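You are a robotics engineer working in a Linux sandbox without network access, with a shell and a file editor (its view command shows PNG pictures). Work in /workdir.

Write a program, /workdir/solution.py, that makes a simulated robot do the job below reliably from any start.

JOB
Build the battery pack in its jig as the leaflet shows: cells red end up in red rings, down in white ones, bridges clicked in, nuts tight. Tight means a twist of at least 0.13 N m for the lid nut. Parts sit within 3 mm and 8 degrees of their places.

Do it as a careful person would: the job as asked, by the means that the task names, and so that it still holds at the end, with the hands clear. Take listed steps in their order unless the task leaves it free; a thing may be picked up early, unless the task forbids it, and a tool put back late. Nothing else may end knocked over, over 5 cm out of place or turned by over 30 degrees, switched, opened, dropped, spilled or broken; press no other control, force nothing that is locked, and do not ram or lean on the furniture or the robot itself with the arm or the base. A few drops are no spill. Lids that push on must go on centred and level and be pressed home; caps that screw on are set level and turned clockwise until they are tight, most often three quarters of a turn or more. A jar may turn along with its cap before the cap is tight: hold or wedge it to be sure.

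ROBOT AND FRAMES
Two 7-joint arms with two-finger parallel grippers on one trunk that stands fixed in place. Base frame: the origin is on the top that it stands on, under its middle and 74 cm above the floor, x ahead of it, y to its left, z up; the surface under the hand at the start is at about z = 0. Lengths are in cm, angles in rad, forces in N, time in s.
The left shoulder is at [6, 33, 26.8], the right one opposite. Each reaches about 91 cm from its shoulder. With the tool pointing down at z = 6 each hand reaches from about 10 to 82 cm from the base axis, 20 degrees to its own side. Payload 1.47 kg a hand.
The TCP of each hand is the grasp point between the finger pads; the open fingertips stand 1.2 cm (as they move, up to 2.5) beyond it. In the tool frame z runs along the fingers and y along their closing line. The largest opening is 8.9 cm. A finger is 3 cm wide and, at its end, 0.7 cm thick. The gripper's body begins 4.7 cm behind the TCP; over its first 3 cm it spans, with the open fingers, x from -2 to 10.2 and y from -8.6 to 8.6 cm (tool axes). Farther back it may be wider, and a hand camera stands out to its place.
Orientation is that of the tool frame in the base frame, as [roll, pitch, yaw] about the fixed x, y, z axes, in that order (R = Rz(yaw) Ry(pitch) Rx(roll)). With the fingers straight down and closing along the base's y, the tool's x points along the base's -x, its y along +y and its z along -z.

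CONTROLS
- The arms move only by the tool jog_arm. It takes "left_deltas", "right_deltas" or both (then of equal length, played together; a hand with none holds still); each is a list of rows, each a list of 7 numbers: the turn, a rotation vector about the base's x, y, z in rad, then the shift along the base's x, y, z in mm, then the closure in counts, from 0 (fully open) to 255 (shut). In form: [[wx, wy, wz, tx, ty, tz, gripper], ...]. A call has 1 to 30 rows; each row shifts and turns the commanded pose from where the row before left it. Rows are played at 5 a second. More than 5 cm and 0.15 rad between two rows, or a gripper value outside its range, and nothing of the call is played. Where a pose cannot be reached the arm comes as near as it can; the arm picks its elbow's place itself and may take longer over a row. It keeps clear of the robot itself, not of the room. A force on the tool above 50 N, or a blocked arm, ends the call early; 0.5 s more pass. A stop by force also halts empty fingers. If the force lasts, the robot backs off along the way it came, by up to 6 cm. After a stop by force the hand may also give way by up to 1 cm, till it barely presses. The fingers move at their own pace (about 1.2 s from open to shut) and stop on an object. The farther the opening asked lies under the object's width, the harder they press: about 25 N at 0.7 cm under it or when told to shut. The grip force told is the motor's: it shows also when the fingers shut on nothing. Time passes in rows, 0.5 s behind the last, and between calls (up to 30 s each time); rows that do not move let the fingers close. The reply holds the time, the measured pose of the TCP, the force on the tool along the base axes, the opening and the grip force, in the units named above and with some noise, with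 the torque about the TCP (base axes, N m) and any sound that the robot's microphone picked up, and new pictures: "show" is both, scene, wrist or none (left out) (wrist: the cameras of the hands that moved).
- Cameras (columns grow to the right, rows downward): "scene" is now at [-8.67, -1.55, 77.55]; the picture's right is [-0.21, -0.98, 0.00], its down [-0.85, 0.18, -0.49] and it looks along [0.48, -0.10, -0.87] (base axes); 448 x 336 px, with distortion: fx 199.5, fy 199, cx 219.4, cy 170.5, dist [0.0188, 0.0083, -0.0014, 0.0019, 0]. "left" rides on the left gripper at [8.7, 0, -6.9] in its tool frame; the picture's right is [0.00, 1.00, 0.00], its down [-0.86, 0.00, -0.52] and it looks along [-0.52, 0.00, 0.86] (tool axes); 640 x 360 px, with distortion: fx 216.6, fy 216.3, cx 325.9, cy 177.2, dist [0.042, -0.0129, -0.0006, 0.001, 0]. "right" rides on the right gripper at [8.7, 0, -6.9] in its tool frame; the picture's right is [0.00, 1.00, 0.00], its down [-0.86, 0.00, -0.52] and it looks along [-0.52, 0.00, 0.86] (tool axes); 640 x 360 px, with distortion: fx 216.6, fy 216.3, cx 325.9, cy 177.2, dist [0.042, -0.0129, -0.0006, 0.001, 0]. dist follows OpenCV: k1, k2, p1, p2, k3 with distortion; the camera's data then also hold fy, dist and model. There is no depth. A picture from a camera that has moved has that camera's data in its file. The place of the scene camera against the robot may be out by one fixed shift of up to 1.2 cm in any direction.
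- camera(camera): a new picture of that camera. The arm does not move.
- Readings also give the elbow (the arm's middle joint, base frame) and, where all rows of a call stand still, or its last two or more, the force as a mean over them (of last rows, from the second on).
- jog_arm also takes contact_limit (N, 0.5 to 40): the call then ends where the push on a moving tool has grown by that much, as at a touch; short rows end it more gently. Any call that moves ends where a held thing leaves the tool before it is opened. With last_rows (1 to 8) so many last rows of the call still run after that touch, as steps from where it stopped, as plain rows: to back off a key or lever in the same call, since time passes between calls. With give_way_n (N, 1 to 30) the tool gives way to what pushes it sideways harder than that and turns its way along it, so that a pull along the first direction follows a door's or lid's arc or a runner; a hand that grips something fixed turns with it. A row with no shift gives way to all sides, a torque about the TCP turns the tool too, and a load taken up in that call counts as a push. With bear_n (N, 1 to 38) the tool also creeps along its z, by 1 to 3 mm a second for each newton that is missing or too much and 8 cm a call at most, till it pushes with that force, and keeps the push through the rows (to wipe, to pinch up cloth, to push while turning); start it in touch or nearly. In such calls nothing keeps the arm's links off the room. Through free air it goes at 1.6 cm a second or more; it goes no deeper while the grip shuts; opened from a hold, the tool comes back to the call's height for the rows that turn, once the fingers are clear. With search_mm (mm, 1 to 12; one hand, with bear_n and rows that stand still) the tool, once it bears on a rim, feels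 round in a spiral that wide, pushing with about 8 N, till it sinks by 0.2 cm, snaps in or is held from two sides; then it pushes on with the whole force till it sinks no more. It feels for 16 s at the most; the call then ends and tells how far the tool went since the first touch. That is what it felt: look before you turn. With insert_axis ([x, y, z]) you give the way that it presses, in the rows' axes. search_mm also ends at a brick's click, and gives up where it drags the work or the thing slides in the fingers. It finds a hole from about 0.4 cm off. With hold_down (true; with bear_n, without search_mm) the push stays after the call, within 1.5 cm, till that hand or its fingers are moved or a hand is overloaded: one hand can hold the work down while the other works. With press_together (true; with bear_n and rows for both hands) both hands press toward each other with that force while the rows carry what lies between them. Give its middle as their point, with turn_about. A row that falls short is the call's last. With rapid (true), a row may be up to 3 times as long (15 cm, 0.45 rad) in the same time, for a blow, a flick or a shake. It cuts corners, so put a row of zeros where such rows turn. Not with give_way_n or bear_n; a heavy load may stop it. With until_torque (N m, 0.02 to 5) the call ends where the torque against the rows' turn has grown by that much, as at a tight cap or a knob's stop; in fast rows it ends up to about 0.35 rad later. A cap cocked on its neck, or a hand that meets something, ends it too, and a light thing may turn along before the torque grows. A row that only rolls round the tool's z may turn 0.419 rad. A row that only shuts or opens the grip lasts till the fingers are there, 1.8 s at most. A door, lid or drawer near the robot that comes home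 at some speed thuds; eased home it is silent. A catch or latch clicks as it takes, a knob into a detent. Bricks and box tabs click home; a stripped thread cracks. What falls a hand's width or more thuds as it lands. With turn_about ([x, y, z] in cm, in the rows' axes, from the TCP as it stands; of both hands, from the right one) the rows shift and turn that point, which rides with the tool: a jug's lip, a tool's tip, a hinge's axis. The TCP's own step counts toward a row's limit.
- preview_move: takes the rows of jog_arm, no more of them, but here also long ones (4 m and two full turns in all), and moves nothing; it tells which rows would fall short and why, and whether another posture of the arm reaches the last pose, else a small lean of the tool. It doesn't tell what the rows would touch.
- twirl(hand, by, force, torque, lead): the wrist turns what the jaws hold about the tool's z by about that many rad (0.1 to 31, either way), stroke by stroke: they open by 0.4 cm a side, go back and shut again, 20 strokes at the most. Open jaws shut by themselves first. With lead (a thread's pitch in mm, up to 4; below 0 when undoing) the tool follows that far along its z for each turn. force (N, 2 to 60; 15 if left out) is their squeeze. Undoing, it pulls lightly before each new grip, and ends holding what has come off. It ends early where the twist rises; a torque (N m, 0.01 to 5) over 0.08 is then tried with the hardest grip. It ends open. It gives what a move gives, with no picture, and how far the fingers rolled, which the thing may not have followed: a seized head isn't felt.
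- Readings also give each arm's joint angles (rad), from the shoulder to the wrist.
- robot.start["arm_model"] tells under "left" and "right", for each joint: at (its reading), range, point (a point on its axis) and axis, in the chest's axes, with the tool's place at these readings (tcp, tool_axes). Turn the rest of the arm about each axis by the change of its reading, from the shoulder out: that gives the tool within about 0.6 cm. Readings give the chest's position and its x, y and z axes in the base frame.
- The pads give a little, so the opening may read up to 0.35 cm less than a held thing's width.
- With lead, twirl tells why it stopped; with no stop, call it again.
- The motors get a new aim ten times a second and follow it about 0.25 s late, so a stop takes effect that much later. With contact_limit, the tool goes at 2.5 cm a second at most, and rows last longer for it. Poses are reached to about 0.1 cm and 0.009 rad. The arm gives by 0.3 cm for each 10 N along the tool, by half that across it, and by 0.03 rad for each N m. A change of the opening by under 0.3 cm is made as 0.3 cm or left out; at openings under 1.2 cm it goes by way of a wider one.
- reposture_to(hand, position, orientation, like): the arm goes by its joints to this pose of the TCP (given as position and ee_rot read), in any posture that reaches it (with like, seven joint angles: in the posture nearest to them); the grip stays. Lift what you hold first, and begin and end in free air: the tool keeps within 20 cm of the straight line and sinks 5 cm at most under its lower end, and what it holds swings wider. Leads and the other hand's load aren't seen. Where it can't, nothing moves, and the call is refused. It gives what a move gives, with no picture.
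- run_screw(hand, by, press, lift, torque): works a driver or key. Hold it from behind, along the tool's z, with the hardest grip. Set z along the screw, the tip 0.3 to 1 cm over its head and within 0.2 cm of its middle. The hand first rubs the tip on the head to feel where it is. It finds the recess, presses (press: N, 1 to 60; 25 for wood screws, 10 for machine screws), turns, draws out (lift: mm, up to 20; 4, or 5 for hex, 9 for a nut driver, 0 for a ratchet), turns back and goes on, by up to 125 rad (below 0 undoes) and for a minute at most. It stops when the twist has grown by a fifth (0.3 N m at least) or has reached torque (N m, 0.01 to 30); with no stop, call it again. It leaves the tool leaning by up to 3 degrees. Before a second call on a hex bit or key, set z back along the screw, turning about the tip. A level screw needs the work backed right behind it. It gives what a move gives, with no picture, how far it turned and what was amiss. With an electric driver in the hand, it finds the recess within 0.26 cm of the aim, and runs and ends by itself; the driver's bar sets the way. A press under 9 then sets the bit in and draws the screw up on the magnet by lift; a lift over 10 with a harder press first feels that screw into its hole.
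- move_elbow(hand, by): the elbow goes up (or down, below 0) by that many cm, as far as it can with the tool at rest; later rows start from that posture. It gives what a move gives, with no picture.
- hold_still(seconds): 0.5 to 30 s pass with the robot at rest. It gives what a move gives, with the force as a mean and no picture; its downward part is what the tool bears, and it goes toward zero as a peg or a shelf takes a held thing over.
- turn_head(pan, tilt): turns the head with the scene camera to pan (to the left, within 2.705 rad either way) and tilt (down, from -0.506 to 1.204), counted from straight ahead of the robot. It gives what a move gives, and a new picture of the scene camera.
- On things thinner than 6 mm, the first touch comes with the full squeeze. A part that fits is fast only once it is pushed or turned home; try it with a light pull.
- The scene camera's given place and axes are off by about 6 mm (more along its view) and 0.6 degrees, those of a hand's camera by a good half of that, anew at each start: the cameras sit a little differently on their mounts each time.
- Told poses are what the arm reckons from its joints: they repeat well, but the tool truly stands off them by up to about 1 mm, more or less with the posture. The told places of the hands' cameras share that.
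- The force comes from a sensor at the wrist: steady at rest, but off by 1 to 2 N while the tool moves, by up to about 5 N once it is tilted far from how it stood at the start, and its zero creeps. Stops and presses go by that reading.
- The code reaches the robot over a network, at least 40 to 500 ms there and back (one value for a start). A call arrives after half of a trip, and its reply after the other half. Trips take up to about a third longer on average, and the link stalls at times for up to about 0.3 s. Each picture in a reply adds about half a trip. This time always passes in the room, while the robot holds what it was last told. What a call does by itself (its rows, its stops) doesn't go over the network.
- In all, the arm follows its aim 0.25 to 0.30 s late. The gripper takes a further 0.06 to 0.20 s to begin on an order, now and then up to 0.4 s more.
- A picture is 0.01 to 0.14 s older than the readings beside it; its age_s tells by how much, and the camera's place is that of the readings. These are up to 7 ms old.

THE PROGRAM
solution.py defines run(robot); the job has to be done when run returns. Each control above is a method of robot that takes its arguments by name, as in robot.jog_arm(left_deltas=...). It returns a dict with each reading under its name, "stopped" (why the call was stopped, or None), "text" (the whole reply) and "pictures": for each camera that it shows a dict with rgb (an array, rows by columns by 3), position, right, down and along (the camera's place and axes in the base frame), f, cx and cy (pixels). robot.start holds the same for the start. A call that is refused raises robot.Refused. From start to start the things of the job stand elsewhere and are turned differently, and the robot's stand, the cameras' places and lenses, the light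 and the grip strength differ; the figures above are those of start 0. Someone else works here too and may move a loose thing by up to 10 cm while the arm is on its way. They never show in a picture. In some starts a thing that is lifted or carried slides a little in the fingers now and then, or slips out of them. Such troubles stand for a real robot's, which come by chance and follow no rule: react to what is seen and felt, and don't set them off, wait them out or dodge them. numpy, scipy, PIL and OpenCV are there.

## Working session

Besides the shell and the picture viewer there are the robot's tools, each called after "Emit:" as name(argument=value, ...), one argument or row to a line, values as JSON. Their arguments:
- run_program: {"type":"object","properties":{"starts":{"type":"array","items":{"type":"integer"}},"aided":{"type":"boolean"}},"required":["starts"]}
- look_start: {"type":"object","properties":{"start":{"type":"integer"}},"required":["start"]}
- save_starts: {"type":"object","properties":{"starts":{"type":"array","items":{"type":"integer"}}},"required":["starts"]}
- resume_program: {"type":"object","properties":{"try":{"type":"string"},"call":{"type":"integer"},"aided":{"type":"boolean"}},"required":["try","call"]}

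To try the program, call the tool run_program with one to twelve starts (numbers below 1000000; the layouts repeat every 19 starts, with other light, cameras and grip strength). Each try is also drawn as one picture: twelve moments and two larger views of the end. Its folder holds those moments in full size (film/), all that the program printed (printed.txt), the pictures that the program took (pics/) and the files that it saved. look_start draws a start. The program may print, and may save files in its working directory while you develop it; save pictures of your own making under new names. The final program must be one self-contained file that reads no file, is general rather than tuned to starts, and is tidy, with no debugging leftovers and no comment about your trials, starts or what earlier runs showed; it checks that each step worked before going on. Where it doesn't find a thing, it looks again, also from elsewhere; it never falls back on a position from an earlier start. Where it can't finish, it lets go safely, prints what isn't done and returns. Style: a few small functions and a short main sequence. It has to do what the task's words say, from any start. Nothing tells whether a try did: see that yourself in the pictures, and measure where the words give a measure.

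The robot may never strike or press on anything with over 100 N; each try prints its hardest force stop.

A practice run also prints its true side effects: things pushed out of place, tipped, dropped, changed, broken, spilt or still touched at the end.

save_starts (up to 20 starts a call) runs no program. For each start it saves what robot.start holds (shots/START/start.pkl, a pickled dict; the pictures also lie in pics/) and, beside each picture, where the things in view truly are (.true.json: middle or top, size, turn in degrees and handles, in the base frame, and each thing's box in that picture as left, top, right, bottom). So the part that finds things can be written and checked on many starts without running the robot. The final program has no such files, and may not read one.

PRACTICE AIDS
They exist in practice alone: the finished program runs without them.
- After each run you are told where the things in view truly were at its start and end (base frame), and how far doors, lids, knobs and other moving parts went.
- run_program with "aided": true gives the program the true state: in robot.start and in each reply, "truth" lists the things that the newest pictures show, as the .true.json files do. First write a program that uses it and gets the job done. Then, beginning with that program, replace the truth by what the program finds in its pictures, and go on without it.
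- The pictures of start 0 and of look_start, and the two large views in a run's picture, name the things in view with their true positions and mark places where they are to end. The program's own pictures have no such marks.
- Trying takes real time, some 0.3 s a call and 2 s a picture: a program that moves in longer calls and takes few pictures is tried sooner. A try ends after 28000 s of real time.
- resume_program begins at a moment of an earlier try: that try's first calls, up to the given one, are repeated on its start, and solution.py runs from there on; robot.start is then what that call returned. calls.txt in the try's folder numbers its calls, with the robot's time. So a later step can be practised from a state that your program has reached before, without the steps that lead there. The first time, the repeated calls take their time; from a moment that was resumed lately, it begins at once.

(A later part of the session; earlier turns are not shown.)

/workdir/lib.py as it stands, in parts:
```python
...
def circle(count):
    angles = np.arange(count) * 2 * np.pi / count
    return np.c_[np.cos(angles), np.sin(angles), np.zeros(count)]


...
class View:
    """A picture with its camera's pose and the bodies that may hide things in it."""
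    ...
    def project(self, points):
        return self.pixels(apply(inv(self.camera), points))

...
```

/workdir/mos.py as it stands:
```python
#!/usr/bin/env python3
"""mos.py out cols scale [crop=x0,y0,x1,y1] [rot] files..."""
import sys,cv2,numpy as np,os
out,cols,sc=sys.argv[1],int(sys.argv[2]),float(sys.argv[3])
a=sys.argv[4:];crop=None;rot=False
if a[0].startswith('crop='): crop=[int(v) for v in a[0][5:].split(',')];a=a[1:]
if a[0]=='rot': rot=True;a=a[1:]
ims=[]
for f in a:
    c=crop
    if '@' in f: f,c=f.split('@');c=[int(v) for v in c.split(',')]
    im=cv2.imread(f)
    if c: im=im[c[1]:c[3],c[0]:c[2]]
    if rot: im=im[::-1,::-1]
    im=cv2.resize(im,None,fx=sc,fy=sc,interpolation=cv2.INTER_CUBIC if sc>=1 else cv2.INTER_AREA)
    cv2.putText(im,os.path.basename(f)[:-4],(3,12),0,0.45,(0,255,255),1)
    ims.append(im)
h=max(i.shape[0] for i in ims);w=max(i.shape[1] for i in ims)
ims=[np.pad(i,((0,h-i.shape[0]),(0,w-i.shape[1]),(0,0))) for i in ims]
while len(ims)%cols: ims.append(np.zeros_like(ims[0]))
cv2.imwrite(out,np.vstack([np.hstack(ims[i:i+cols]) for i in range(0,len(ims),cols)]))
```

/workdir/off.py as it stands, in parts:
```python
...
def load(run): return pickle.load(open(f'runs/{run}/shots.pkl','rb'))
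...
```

View /workdir/v/a.png

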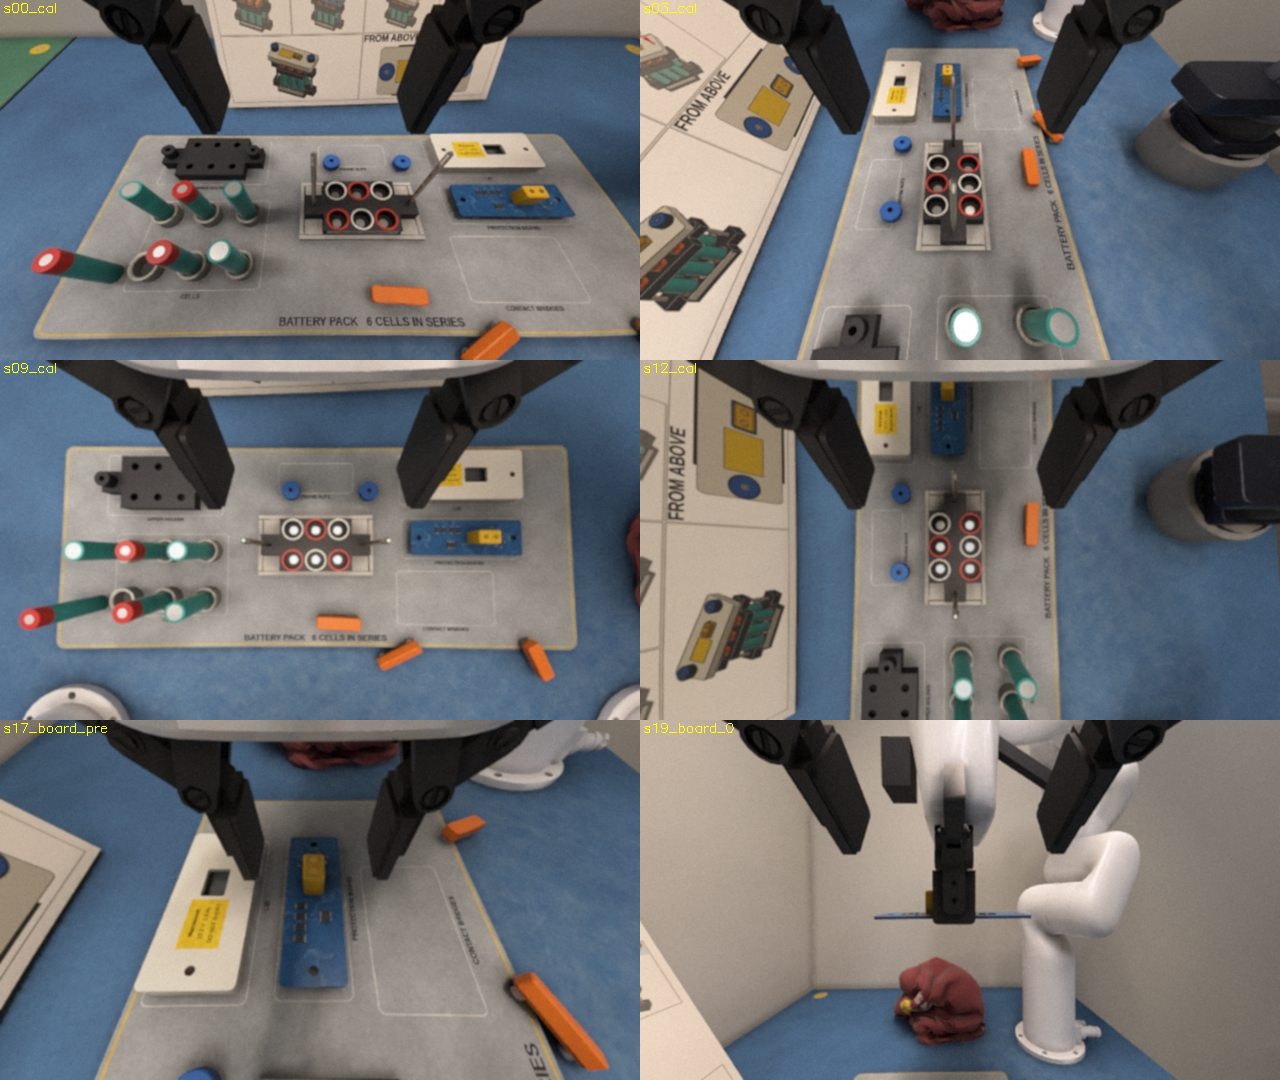

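```bash
cd /workdir && python3 kin.py | head -40; python3 -c "
import pickle
st=pickle.load(open('shots/0/start.pkl','rb'))
print(st.keys())
import pprint
pprint.pprint(st['arm_model'],width=200,compact=True)
print(st['text'])
"; cat runs/006_start17/solution.py; cat runs/006_start17/printed.txt | cut -c1-400 | head -60; cat runs/006_start17/calls.txt | cut -c1-200 | head -30
```

```text
left
[ -4.11  32.99 115.04]
[[-1. -0. -0.]
 [ 0. -1.  0.]
 [-0.  0.  1.]]
[[  6.    33.    26.81]
 [  6.    33.    26.81]
 [  6.    33.    56.11]
 [ 11.25  33.    56.12]
 [  3.49  33.01  90.37]
 [  3.49  33.01  90.37]
 [ -4.11  33.   100.06]]
[[ 0.  0. -1.]
 [ 0.  1.  0.]
 [ 0.  0. -1.]
 [ 0.  1. -0.]
 [ 0. -0. -1.]
 [ 0.  1. -0.]
 [ 0. -0. -1.]]
right
[ -4.09 -33.   115.05]
[[-1. -0.  0.]
 [ 0. -1. -0.]
 [ 0. -0.  1.]]
[[  6.   -33.    26.81]
 [  6.   -33.    26.81]
 [  6.   -33.    56.12]
 [ 11.25 -33.    56.11]
 [  3.5  -33.    90.37]
 [  3.5  -33.    90.37]
 [ -4.09 -33.   100.07]]
[[ 0.  0.  1.]
 [-0.  1.  0.]
 [ 0. -0.  1.]
 [-0.  1. -0.]
 [ 0.  0.  1.]
 [ 0.  1.  0.]
 [ 0. -0.  1.]]
[30, -5, 10] [ 0.86 -0.12 -0.    2.58  0.    0.68 -1.14] 0.0 0.0 [  7.16 -31.65  56.53  25.06 -10.76  34.68]
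[30, -5, 3] [ 0.86  0.09 -0.    2.62  0.    0.43 -1.14] 0.0 0.0 [ 11.12 -27.02  55.52  25.06 -10.76  27.68]
dict_keys(['stopped', 'text', 'clock', 'left_position', 'left_ee_rot', 'left_ft_force', 'left_moment', 'left_gripper_width', 'left_gripper_force', 'left_joint angles', 'left_elbow', 'right_position', 'right_ee_rot', 'right_ft_force', 'right_moment', 'right_gripper_width', 'right_gripper_force', 'right_joint angles', 'right_elbow', 'chest position', 'chest axes', 'head pan, tilt', 'pictures', 'arm_model'])
{'left': {'at': [0.65345, -0.39916, -0.28152, 2.18498, -0.1103, 1.34338, -2.72202],
          'axis': [[0.0, 0.0, -1.0], [0.608, 0.7939, 0.0], [0.3086, -0.2363, -0.9214], [0.3808, 0.9183, -0.108], [-0.8902, 0.3956, 0.2258], [0.406, 0.9139, -0.0008], [0.0007, 0.0006, 1.0]],
          'point': [[6.0, 33.0, 0.0], [6.0, 33.0, 0.0], [-3.04, 39.92, 27.0], [1.53, 38.26, 28.96], [33.96, 24.79, 28.73], [33.96, 24.79, 28.73], [40.9, 21.69, 19.03]],
          'range': [[-3.05433, 3.05433], [-2.02458, 2.05949], [-3.05433, 3.05433], [-0.05236, 3.15905], [-3.05433, 3.05433], [-1.65806, 3.10669], [-3.05433, 3.05433]],
          'slides': [False, False, False, False, False, False, False],
          'tcp': [40.89, 21.69, 4.05],
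          'tool_axes': [[-1.0, -0.0016, 0.0007], [-0.0016, 1.0, -0.0006], [-0.0007, -0.0006, -1.0]]},
 'right': {'at': [0.83409, -0.33266, -0.19321, 2.0937, -0.0644, 1.37375, -2.47854],
           'axis': [[0.0, 0.0, 1.0], [-0.7407, 0.6718, 0.0], [-0.2193, -0.2419, 0.9452], [-0.605, 0.7938, 0.0627], [0.7727, 0.6043, -0.1945], [-0.6161, 0.7877, -0.0005], [0.0013, 0.0004, -1.0]],
           'point': [[6.0, -33.0, 0.0], [6.0, -33.0, 0.0], [-0.43, -40.09, 27.7], [3.59, -37.16, 29.38], [31.55, -15.92, 30.31], [31.55, -15.92, 30.31], [37.54, -11.24, 20.62]],
           'range': [[-3.05433, 3.05433], [-2.02458, 2.05949], [-3.05433, 3.05433], [-0.05236, 3.15905], [-3.05433, 3.05433], [-1.65806, 3.10669], [-3.05433, 3.05433]],
           'slides': [False, False, False, False, False, False, False],
           'tcp': [37.56, -11.23, 5.64],
           'tool_axes': [[-1.0, -0.0007, -0.0013], [-0.0007, 1.0, 0.0004], [0.0013, 0.0004, -1.0]]}}
clock: 0.0
left_position: [40.88, 21.7, 30.83]
left_ee_rot: [-3.141, 0.0, -3.14]
left_ft_force: [0.0, 0.0, 0.0]
left_moment: [0.0, 0.0, 0.0]
left_gripper_width: 8.89
left_gripper_force: 0.1
left_joint angles: [0.653, -0.4, -0.281, 2.185, -0.11, 1.344, -2.723]
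left_elbow: [1.49, 38.31, 55.81]
right_position: [37.59, -11.23, 32.42]
right_ee_rot: [-3.142, 0.002, -3.14]
right_ft_force: [0.0, 0.0, 0.0]
right_moment: [0.0, 0.0, 0.0]
right_gripper_width: 8.89
right_gripper_force: 0.0
right_joint angles: [0.834, -0.333, -0.194, 2.094, -0.065, 1.374, -2.478]
right_elbow: [3.6, -37.2, 56.2]
chest position: [0.0, 0.0, 26.81]
chest axes: [[1.0, 0.0004, 0.0], [-0.0004, 1.0, 0.0], [0.0, 0.0, 1.0]]
head pan, tilt: [-0.208, 1.056]
import sys; sys.path.insert(0,'/workdir')
from xlib import *
import re
np.set_printoptions(precision=2)
def run(robot):
    st = [robot.start]
    L, R = Arm(robot, 'left', st), Arm(robot, 'right', st)
    L.go([35,40,30],quiet=True)
    R.g=150
    def home(yaw):
        R.go([R.p[0]+3,R.p[1],20],quiet=True)
        try: st[0]=robot.reposture_to(hand='right',position=[32,-15,20],orientation=[float(v) for v in Rot.from_matrix(Rz(yaw)@DOWN).as_euler('xyz')],like=[.6,-.4,0,2.5,0,1.1,-2.5-yaw])
        except robot.Refused as e: print('home refused',e)
    for yaw in (-1.57,-3.14,-4.7):
        home(yaw); print('home',yaw,R.q)
        for t in ([24,-33],[20.1,-42.2],[8.8,-13.7],[15.7,-19.3],[1.3,-20.4],[19.4,-30.2]):
            d=(np.array(t)-R.p[:2])*10; t0=time.time()
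            o=robot.preview_move(right_deltas=[[0,0,0,d[0],d[1],-60,150],[0,0,0,0,0,-55,150],[0,0,0,0,0,-55,150]])
            print('  ',t,o['text'].replace('(1 is at the shoulder)','').replace('right hand would fall short','').replace('another posture of the arm reaches the last pose','OTHER'),round(time.time()-t0,1))
    for yaw,t in ((-1.57,[24,-33]),(-3.14,[19.4,-30.2]),(-1.57,[1.3,-20.4])):
        home(yaw)
        R.go(t+[14],Rz(yaw)@DOWN); print('   ',R.q,R.st[0]['right_elbow'])
        R.go(t+[6],Rz(yaw)@DOWN); print('   ',R.q,R.st[0]['right_elbow'])
    for yaw,t in ((-1.57,[24,-33]),(-3.14,[19.4,-30.2]),(-1.57,[1.3,-20.4]),(0,[1.3,-20.4])):
        home(yaw); t0=time.time()
        try:
            st[0]=robot.reposture_to(hand='right',position=t+[10],orientation=[float(v) for v in Rot.from_matrix(Rz(yaw)@DOWN).as_euler('xyz')])
            print('rep',t,R.p,R.q,R.st[0]['right_elbow'],st[0]['clock'],time.time()-t0)
            R.go(t+[5],Rz(yaw)@DOWN); print('   ',R.q,R.st[0]['right_elbow']); R.snap('near')
        except robot.Refused as e: print('refused',t,e,time.time()-t0)
home -1.57 [ 0.6  -0.5   0.    2.59  0.    1.05 -0.97]
   [24, -33] every row is in reach 1.8
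   [20.1, -42.2] : row 3 (row 3: joint 2, 4 at its end ; short by 2.2 cm and 0.0 rad; OTHER) 1.3
   [8.8, -13.7] every row is in reach 1.0
   [15.7, -19.3] : row 3 (row 3: joint 2, 4 at its end ; short by 2.4 cm and 0.0 rad; OTHER) 1.0
   [1.3, -20.4] : row 2, 3 (row 2: joint 2, 4 at its end ; short by 2.0 cm and 0.0 rad; OTHER) 1.1
   [19.4, -30.2] : row 2, 3 (row 2: the arm would meet the robot's body; short by 3.8 cm and 0.0 rad; no clear posture reaches the last pose from here; it does with the tool turned by [0.0, 0.524, 0.0] rad about the base axes) 1.1
home -3.14 [ 0.58 -0.5   0.02  2.6   0.01  1.05  0.59]
   [24, -33] every row is in reach 1.8
   [20.1, -42.2] : row 3 (row 3: the arm would meet the robot's body; short by 2.3 cm and 0.0 rad; OTHER) 1.6
   [8.8, -13.7] every row is in reach 1.1
   [15.7, -19.3] : row 3 (row 3: the arm would meet the robot's body; short by 2.3 cm and 0.0 rad; OTHER) 1.0
   [1.3, -20.4] : row 1, 2, 3 (row 1: the arm would meet the robot's body; short by 6.2 cm and 0.0 rad; no clear posture reaches the last pose from here; it does with the tool turned by [-0.192, -0.192, 0.0] rad about the base axes) 1.4
   [19.4, -30.2] : row 2, 3 (row 2: joint 2, 4 at its end ; short by 1.8 cm and 0.0 rad; OTHER) 1.1
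home -4.7 [ 0.57 -0.5   0.04  2.6   0.02  1.05  2.15]
   [24, -33] every row is in reach 1.6
   [20.1, -42.2] : row 3 (row 3: the arm would meet the robot's body; short by 2.3 cm and 0.0 rad; OTHER) 1.3
   [8.8, -13.7] : row 3 (row 3: the arm would meet the robot's body; short by 4.6 cm and 0.0 rad; OTHER) 1.1
   [15.7, -19.3] : row 2, 3 (row 2: joint 4, 7 at its end ; short by 0.9 cm and 0.0 rad; OTHER) 1.0
   [1.3, -20.4] : row 1, 2, 3 (row 1: the arm would meet the robot's body; short by 12.2 cm and 0.0 rad; no clear posture reaches the last pose from here; it does with the tool turned by [-0.367, -0.367, 0.0] rad about the base axes) 1.1
   [19.4, -30.2] : row 2, 3 (row 2: the arm would meet the robot's body; short by 3.8 cm and 0.0 rad; no clear posture reaches the last pose from here; it does with the tool turned by [0.0, 0.262, 0.0] rad about the base axes) 1.1
right go [ 24 -33  14] -> [ 24.02 -32.99  13.99] rerr [-0.  0. -0.] F [-0.2  0.   0.1] w 3.73 None 29.6
    [ 0.27 -1.17 -0.3   3.07 -0.29  1.23 -1.33] [-17.7, -41.21, 42.9]
right go [ 24 -33   6] -> [ 24.07 -32.99   6.05] rerr [-0.  0. -0.] F [ 0.  -0.2  0. ] w 3.73 None 31.3
    [ 0.63 -1.19 -1.04  3.16 -1.05  1.19 -0.93] [-12.59, -52.11, 40.09]
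right go [ 19.4 -30.2  14. ] -> [ 19.38 -30.25  13.88] rerr [-0. -0.  0.] F [ 0.1  0.1 -0.1] w 3.73 None 38.0
    [ 0.35 -1.5  -0.18  3.16 -0.17  1.48  0.36] [-20.69, -43.9, 34.1]
right go [ 19.4 -30.2   6. ] -> [ 19.57 -30.18  10.17] rerr [-0.   -0.    0.01] F [-0.5  0.  -0.2] w 3.73 None 39.8
    [ 1.03 -2.02 -1.01  3.16 -1.    2.    1.05] [-4.38, -58.99, 16.71]
right go [  1.3 -20.4  14. ] -> [  1.34 -20.39  13.93] rerr [0.   0.01 0.  ] F [-0.1  0.1  0. ] w 3.73 None 47.6
    [ 1.47 -1.6   0.48  3.14  0.47  1.61 -0.1 ] [0.6, -61.97, 30.52]
right go [  1.3 -20.4   6. ] -> [  1.31 -20.38  13.95] rerr [0. 0. 0.] F [-0.1  0.  -0.1] w 3.73 None 48.7
    [ 1.47 -1.6   0.48  3.14  0.47  1.61 -0.1 ] [0.6, -61.99, 30.59]
rep [24, -33] [ 24.   -32.93   9.97] [ 0.78 -1.49 -0.98  3.09 -0.98  1.51 -0.83] [-11.61, -56.41, 32.01] 54.8 2.7647693157196045
right go [ 24 -33   5] -> [ 23.97 -33.1    5.03] rerr [ 0.01 -0.01 -0.  ] F [-0.2 -0.2  0. ] w 3.73 None 56.0
    [ 0.75 -1.35 -1.25  3.14 -1.24  1.36 -0.83] [-11.18, -55.92, 34.91]
rep [19.4, -30.2] [ 19.4  -30.19  10.04] [ 1.48 -0.8  -0.81  2.93  2.45 -0.95 -1.85] [8.1, -51.69, 49.92] 64.7 4.215788125991821
right go [ 19.4 -30.2   5. ] -> [ 19.36 -30.26   4.98] rerr [-0. -0.  0.] F [-0.2 -0.1  0.1] w 3.73 None 66.0
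    [ 1.56 -0.59 -0.97  2.99  2.33 -0.69 -1.78] [10.2, -46.99, 52.69]
rep [1.3, -20.4] [  1.34 -20.41   9.98] [ 3.05 -0.69 -0.73  2.92  2.55 -0.87 -1.86] [22.01, -30.91, 51.8] 77.0 4.827418088912964
right go [  1.3 -20.4   5. ] -> [  1.29 -20.38   5.03] rerr [-0.01  0.01 -0.  ] F [-0.2  0.1 -0.1] w 3.73 None 78.3
    [ 3.02 -0.41 -0.79  2.95  2.57 -0.57 -1.94] [14.71, -30.29, 55.1]
refused [1.3, -20.4] it found no way there; nothing moved 0.8641164302825928
1 2.7 s jog_arm
2 4.8 s jog_arm
3 7.6 s reposture_to
4 8.0 s preview_move
5 8.4 s preview_move
6 8.7 s preview_move
7 9.1 s preview_move
8 9.5 s preview_move
9 9.8 s preview_move
10 10.8 s jog_arm
11 13.7 s reposture_to
12 14.0 s preview_move
13 14.4 s preview_move
14 14.8 s preview_move
15 15.2 s preview_move
16 15.6 s preview_move
17 15.9 s preview_move
18 16.9 s jog_arm
19 19.8 s reposture_to
20 20.1 s preview_move
21 20.5 s preview_move
22 20.8 s preview_move
23 21.1 s preview_move
24 21.5 s preview_move
25 21.8 s preview_move
26 22.9 s jog_arm
27 27.4 s reposture_to
28 29.6 s jog_arm
29 31.3 s jog_arm
30 33.0 s jog_arm
```

```bash
cd /workdir && python3 mos.py v/a.png 3 1 runs/006_start17/film/* && ls runs/006_start17/film runs/006_start17/pics; python3 mos.py v/b.png 2 1 rot runs/005_start17/s03*.png runs/005_start17/s09*.png runs/005_start17/s12*.png runs/004_start4/s18*.png runs/004_start4/s24*.png runs/004_start4/s30*.png
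```

```text
runs/006_start17/film:
00_0s.png
01_8s.png
02_20s.png
03_27s.png
04_33s.png
05_40s.png
06_55s.png
07_61s.png
08_66s.png
09_73s.png
10_85s.png
11_85s.png

runs/006_start17/pics:
000_left.json
000_left.png
000_right.json
000_right.png
000_scene.json
000_scene.png
050_right.json
050_right.png
057_right.json
057_right.png
064_right.json
064_right.png
```

View /workdir/v/a.png

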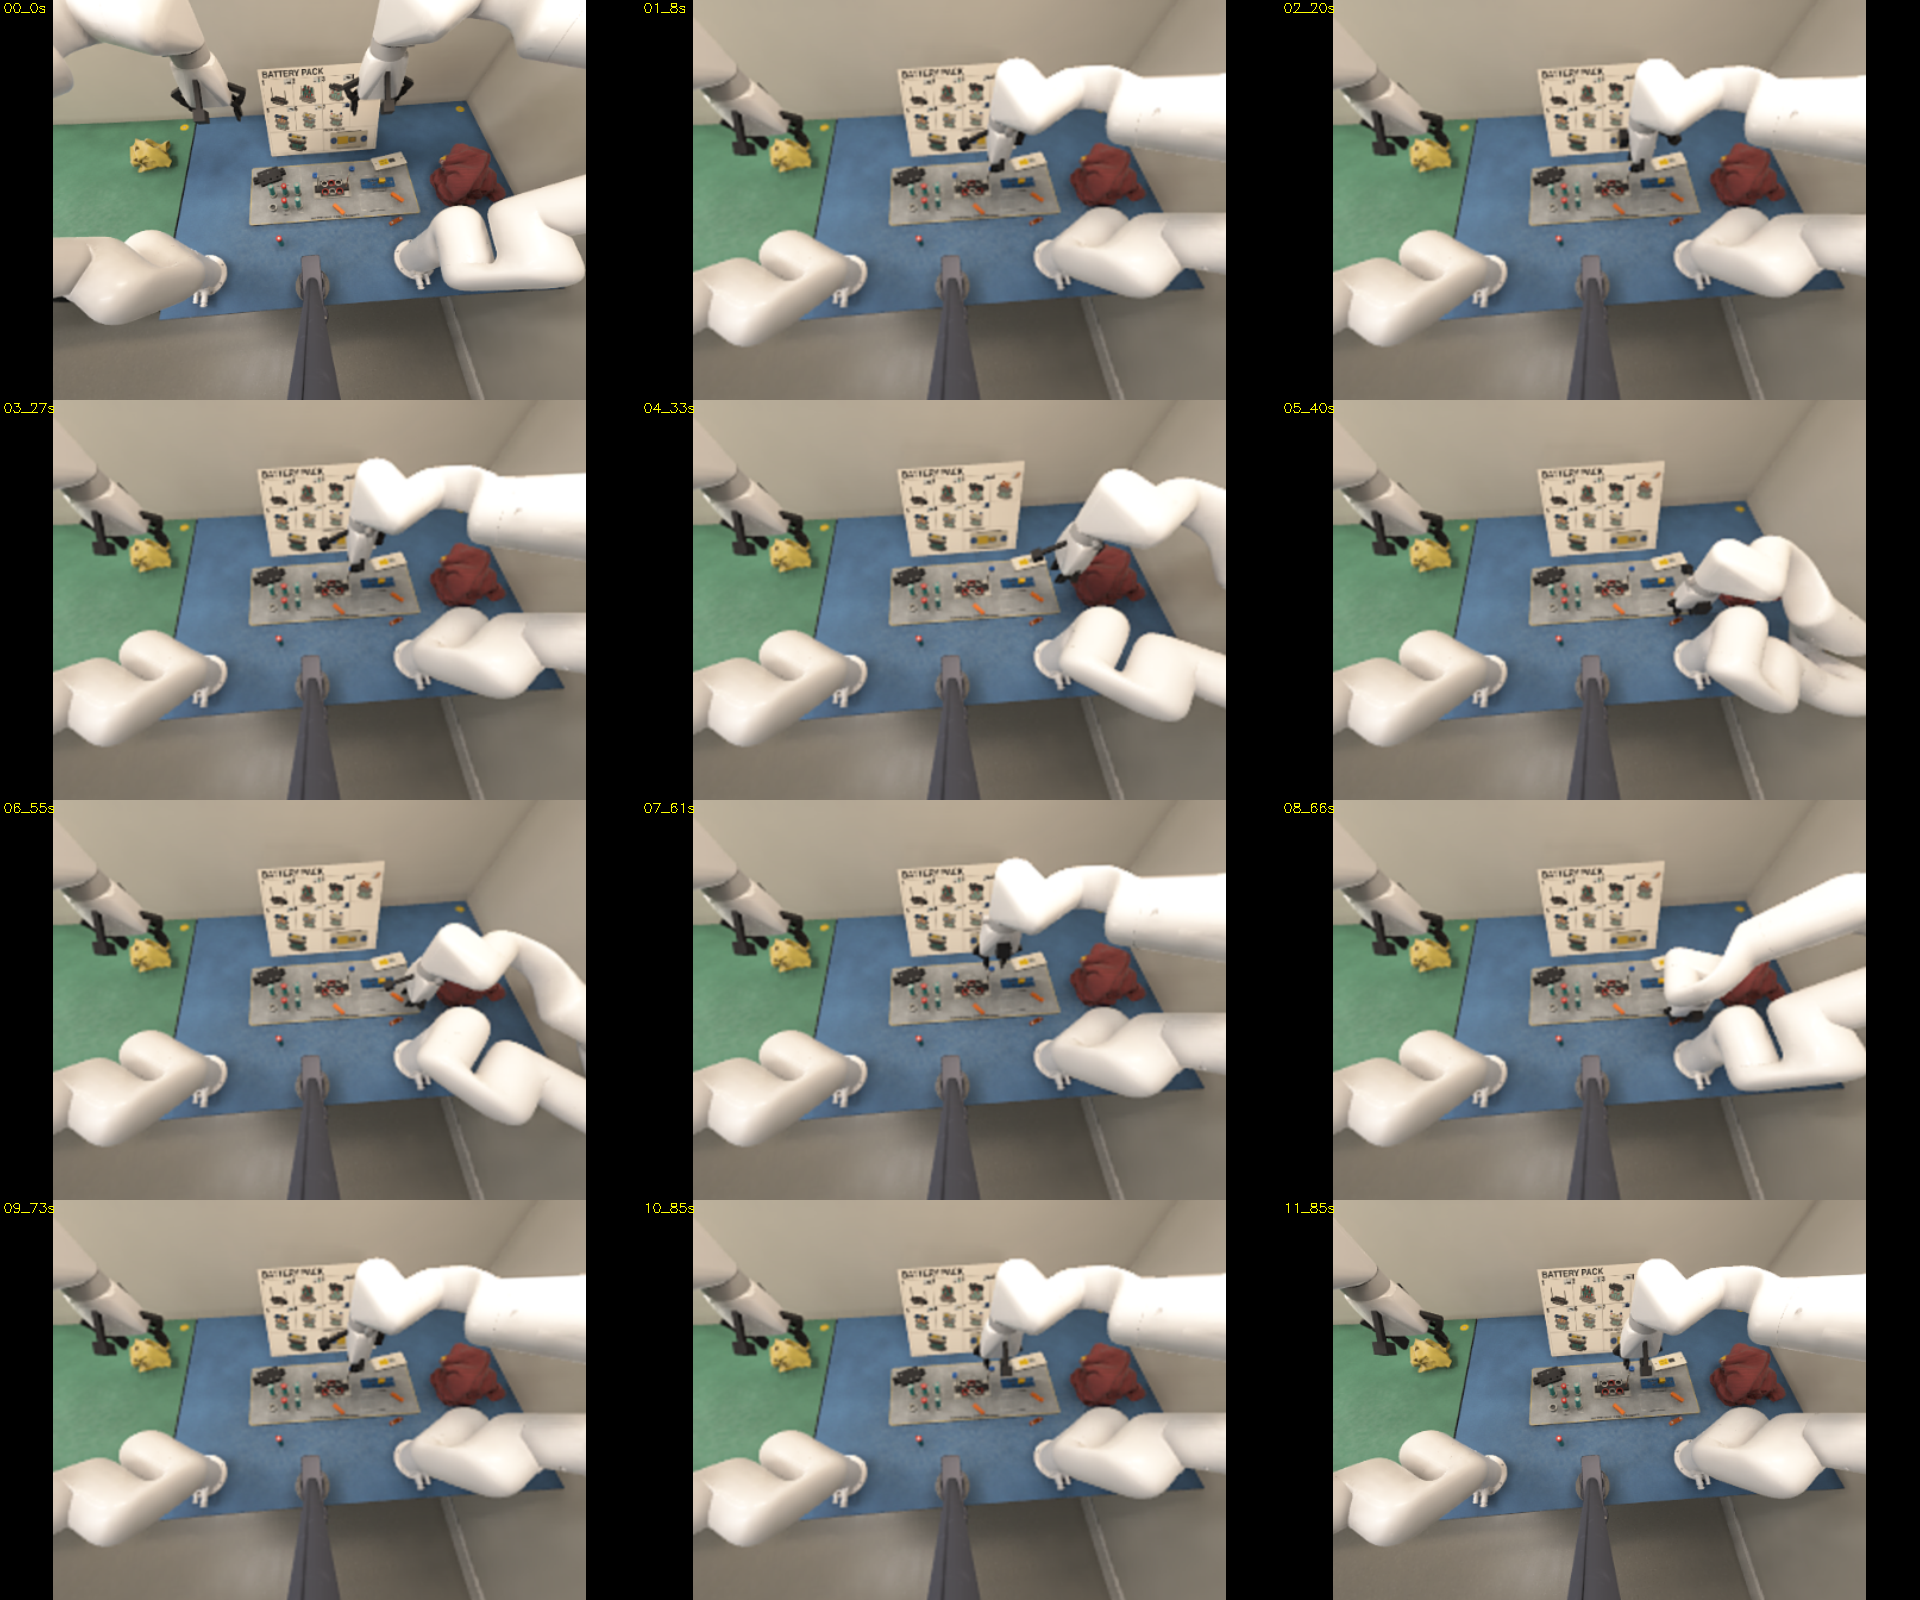

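View /workdir/v/b.png

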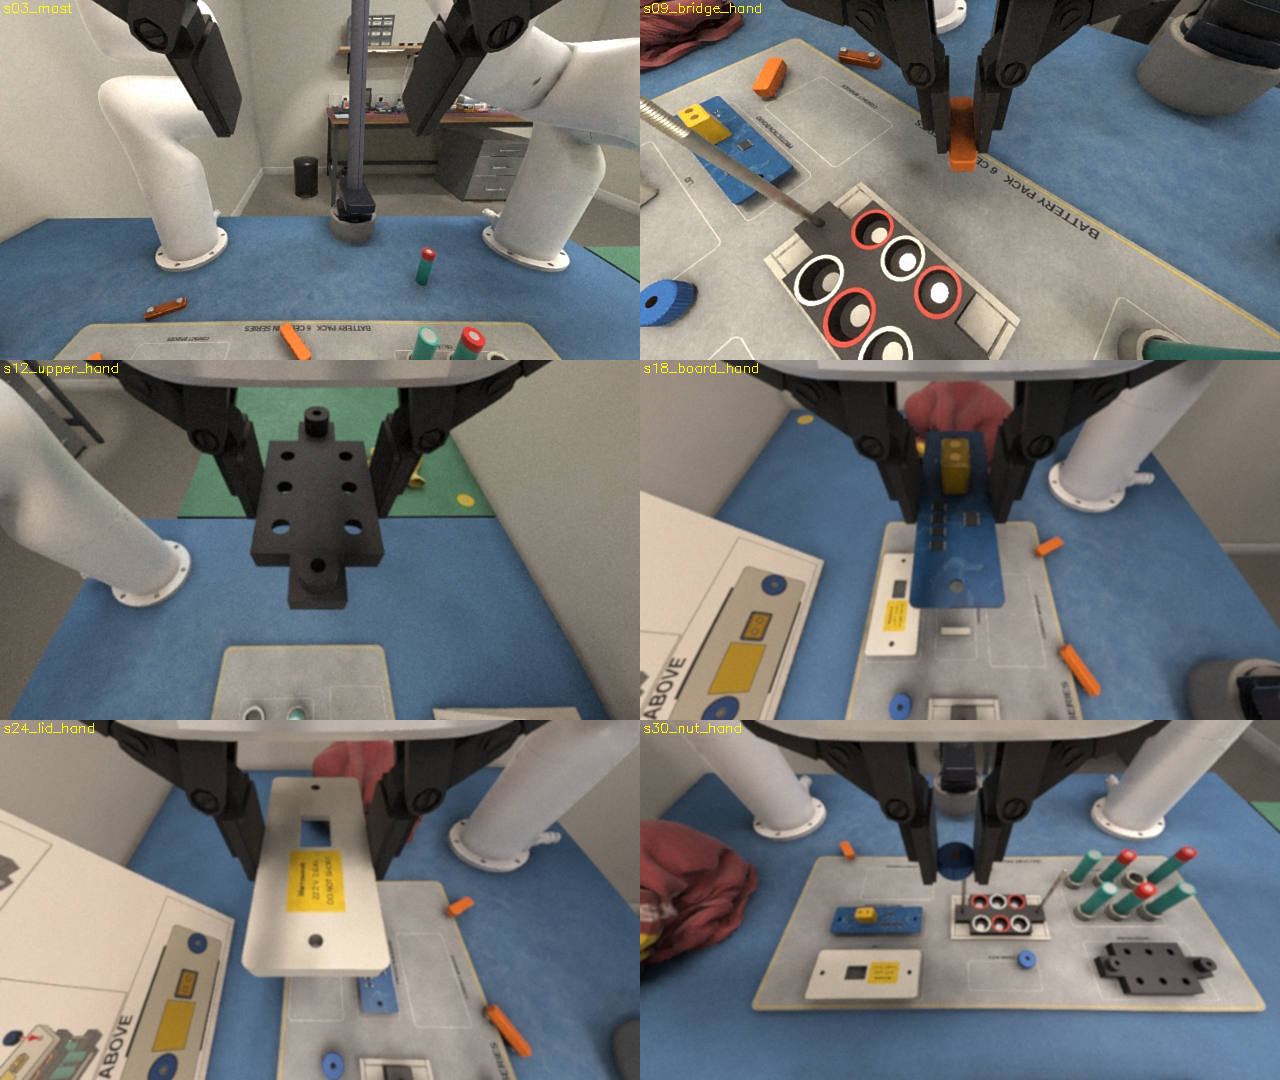

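```bash
cd /workdir && cat > t6.py <<'EOF'
from off import *
import json,glob
# mast: draw candidate model over several pictures
S=load('005_start17'); S4=load('004_start4')
for i,s in enumerate(S[:4]): print(i,s['cam'],np.round(s['pic']['position'],1),np.round(s['pic']['along'],2))
ims=[]
for s in (S[0],S[1],S[2],S[3],S4[3],S4[19]):
    v=View(s['pic']); im=s['pic']['rgb'][:,:,::-1].copy()
    for a,b,c in (((0,0,0),(0,0,70),(0,255,0)),((5,0,12),(-16,0,75),(0,0,255)),((-5,0,0),(8,0,0),(255,255,0))):
        for p in v.project(np.linspace(a,b,15)): cv2.circle(im,tuple(int(x) for x in p),1,c,-1)
    ims.append(np.pad(im,((0,360-im.shape[0]),(0,640-im.shape[1]),(0,0))))
cv2.imwrite('v/a.png',np.vstack([np.hstack(ims[i:i+2]) for i in (0,2,4)]))
EOF
python3 t6.py
```

```text
0 scene [-24.   -4.8  79.7] [-0.6  -0.36 -0.72]
1 scene [-16.   -9.3  79.7] [-0.   -0.7  -0.72]
2 scene [-16.    9.3  79.7] [ 0.    0.7  -0.72]
3 right [41.1 -8.  30.8] [-0.91 -0.   -0.41]
```

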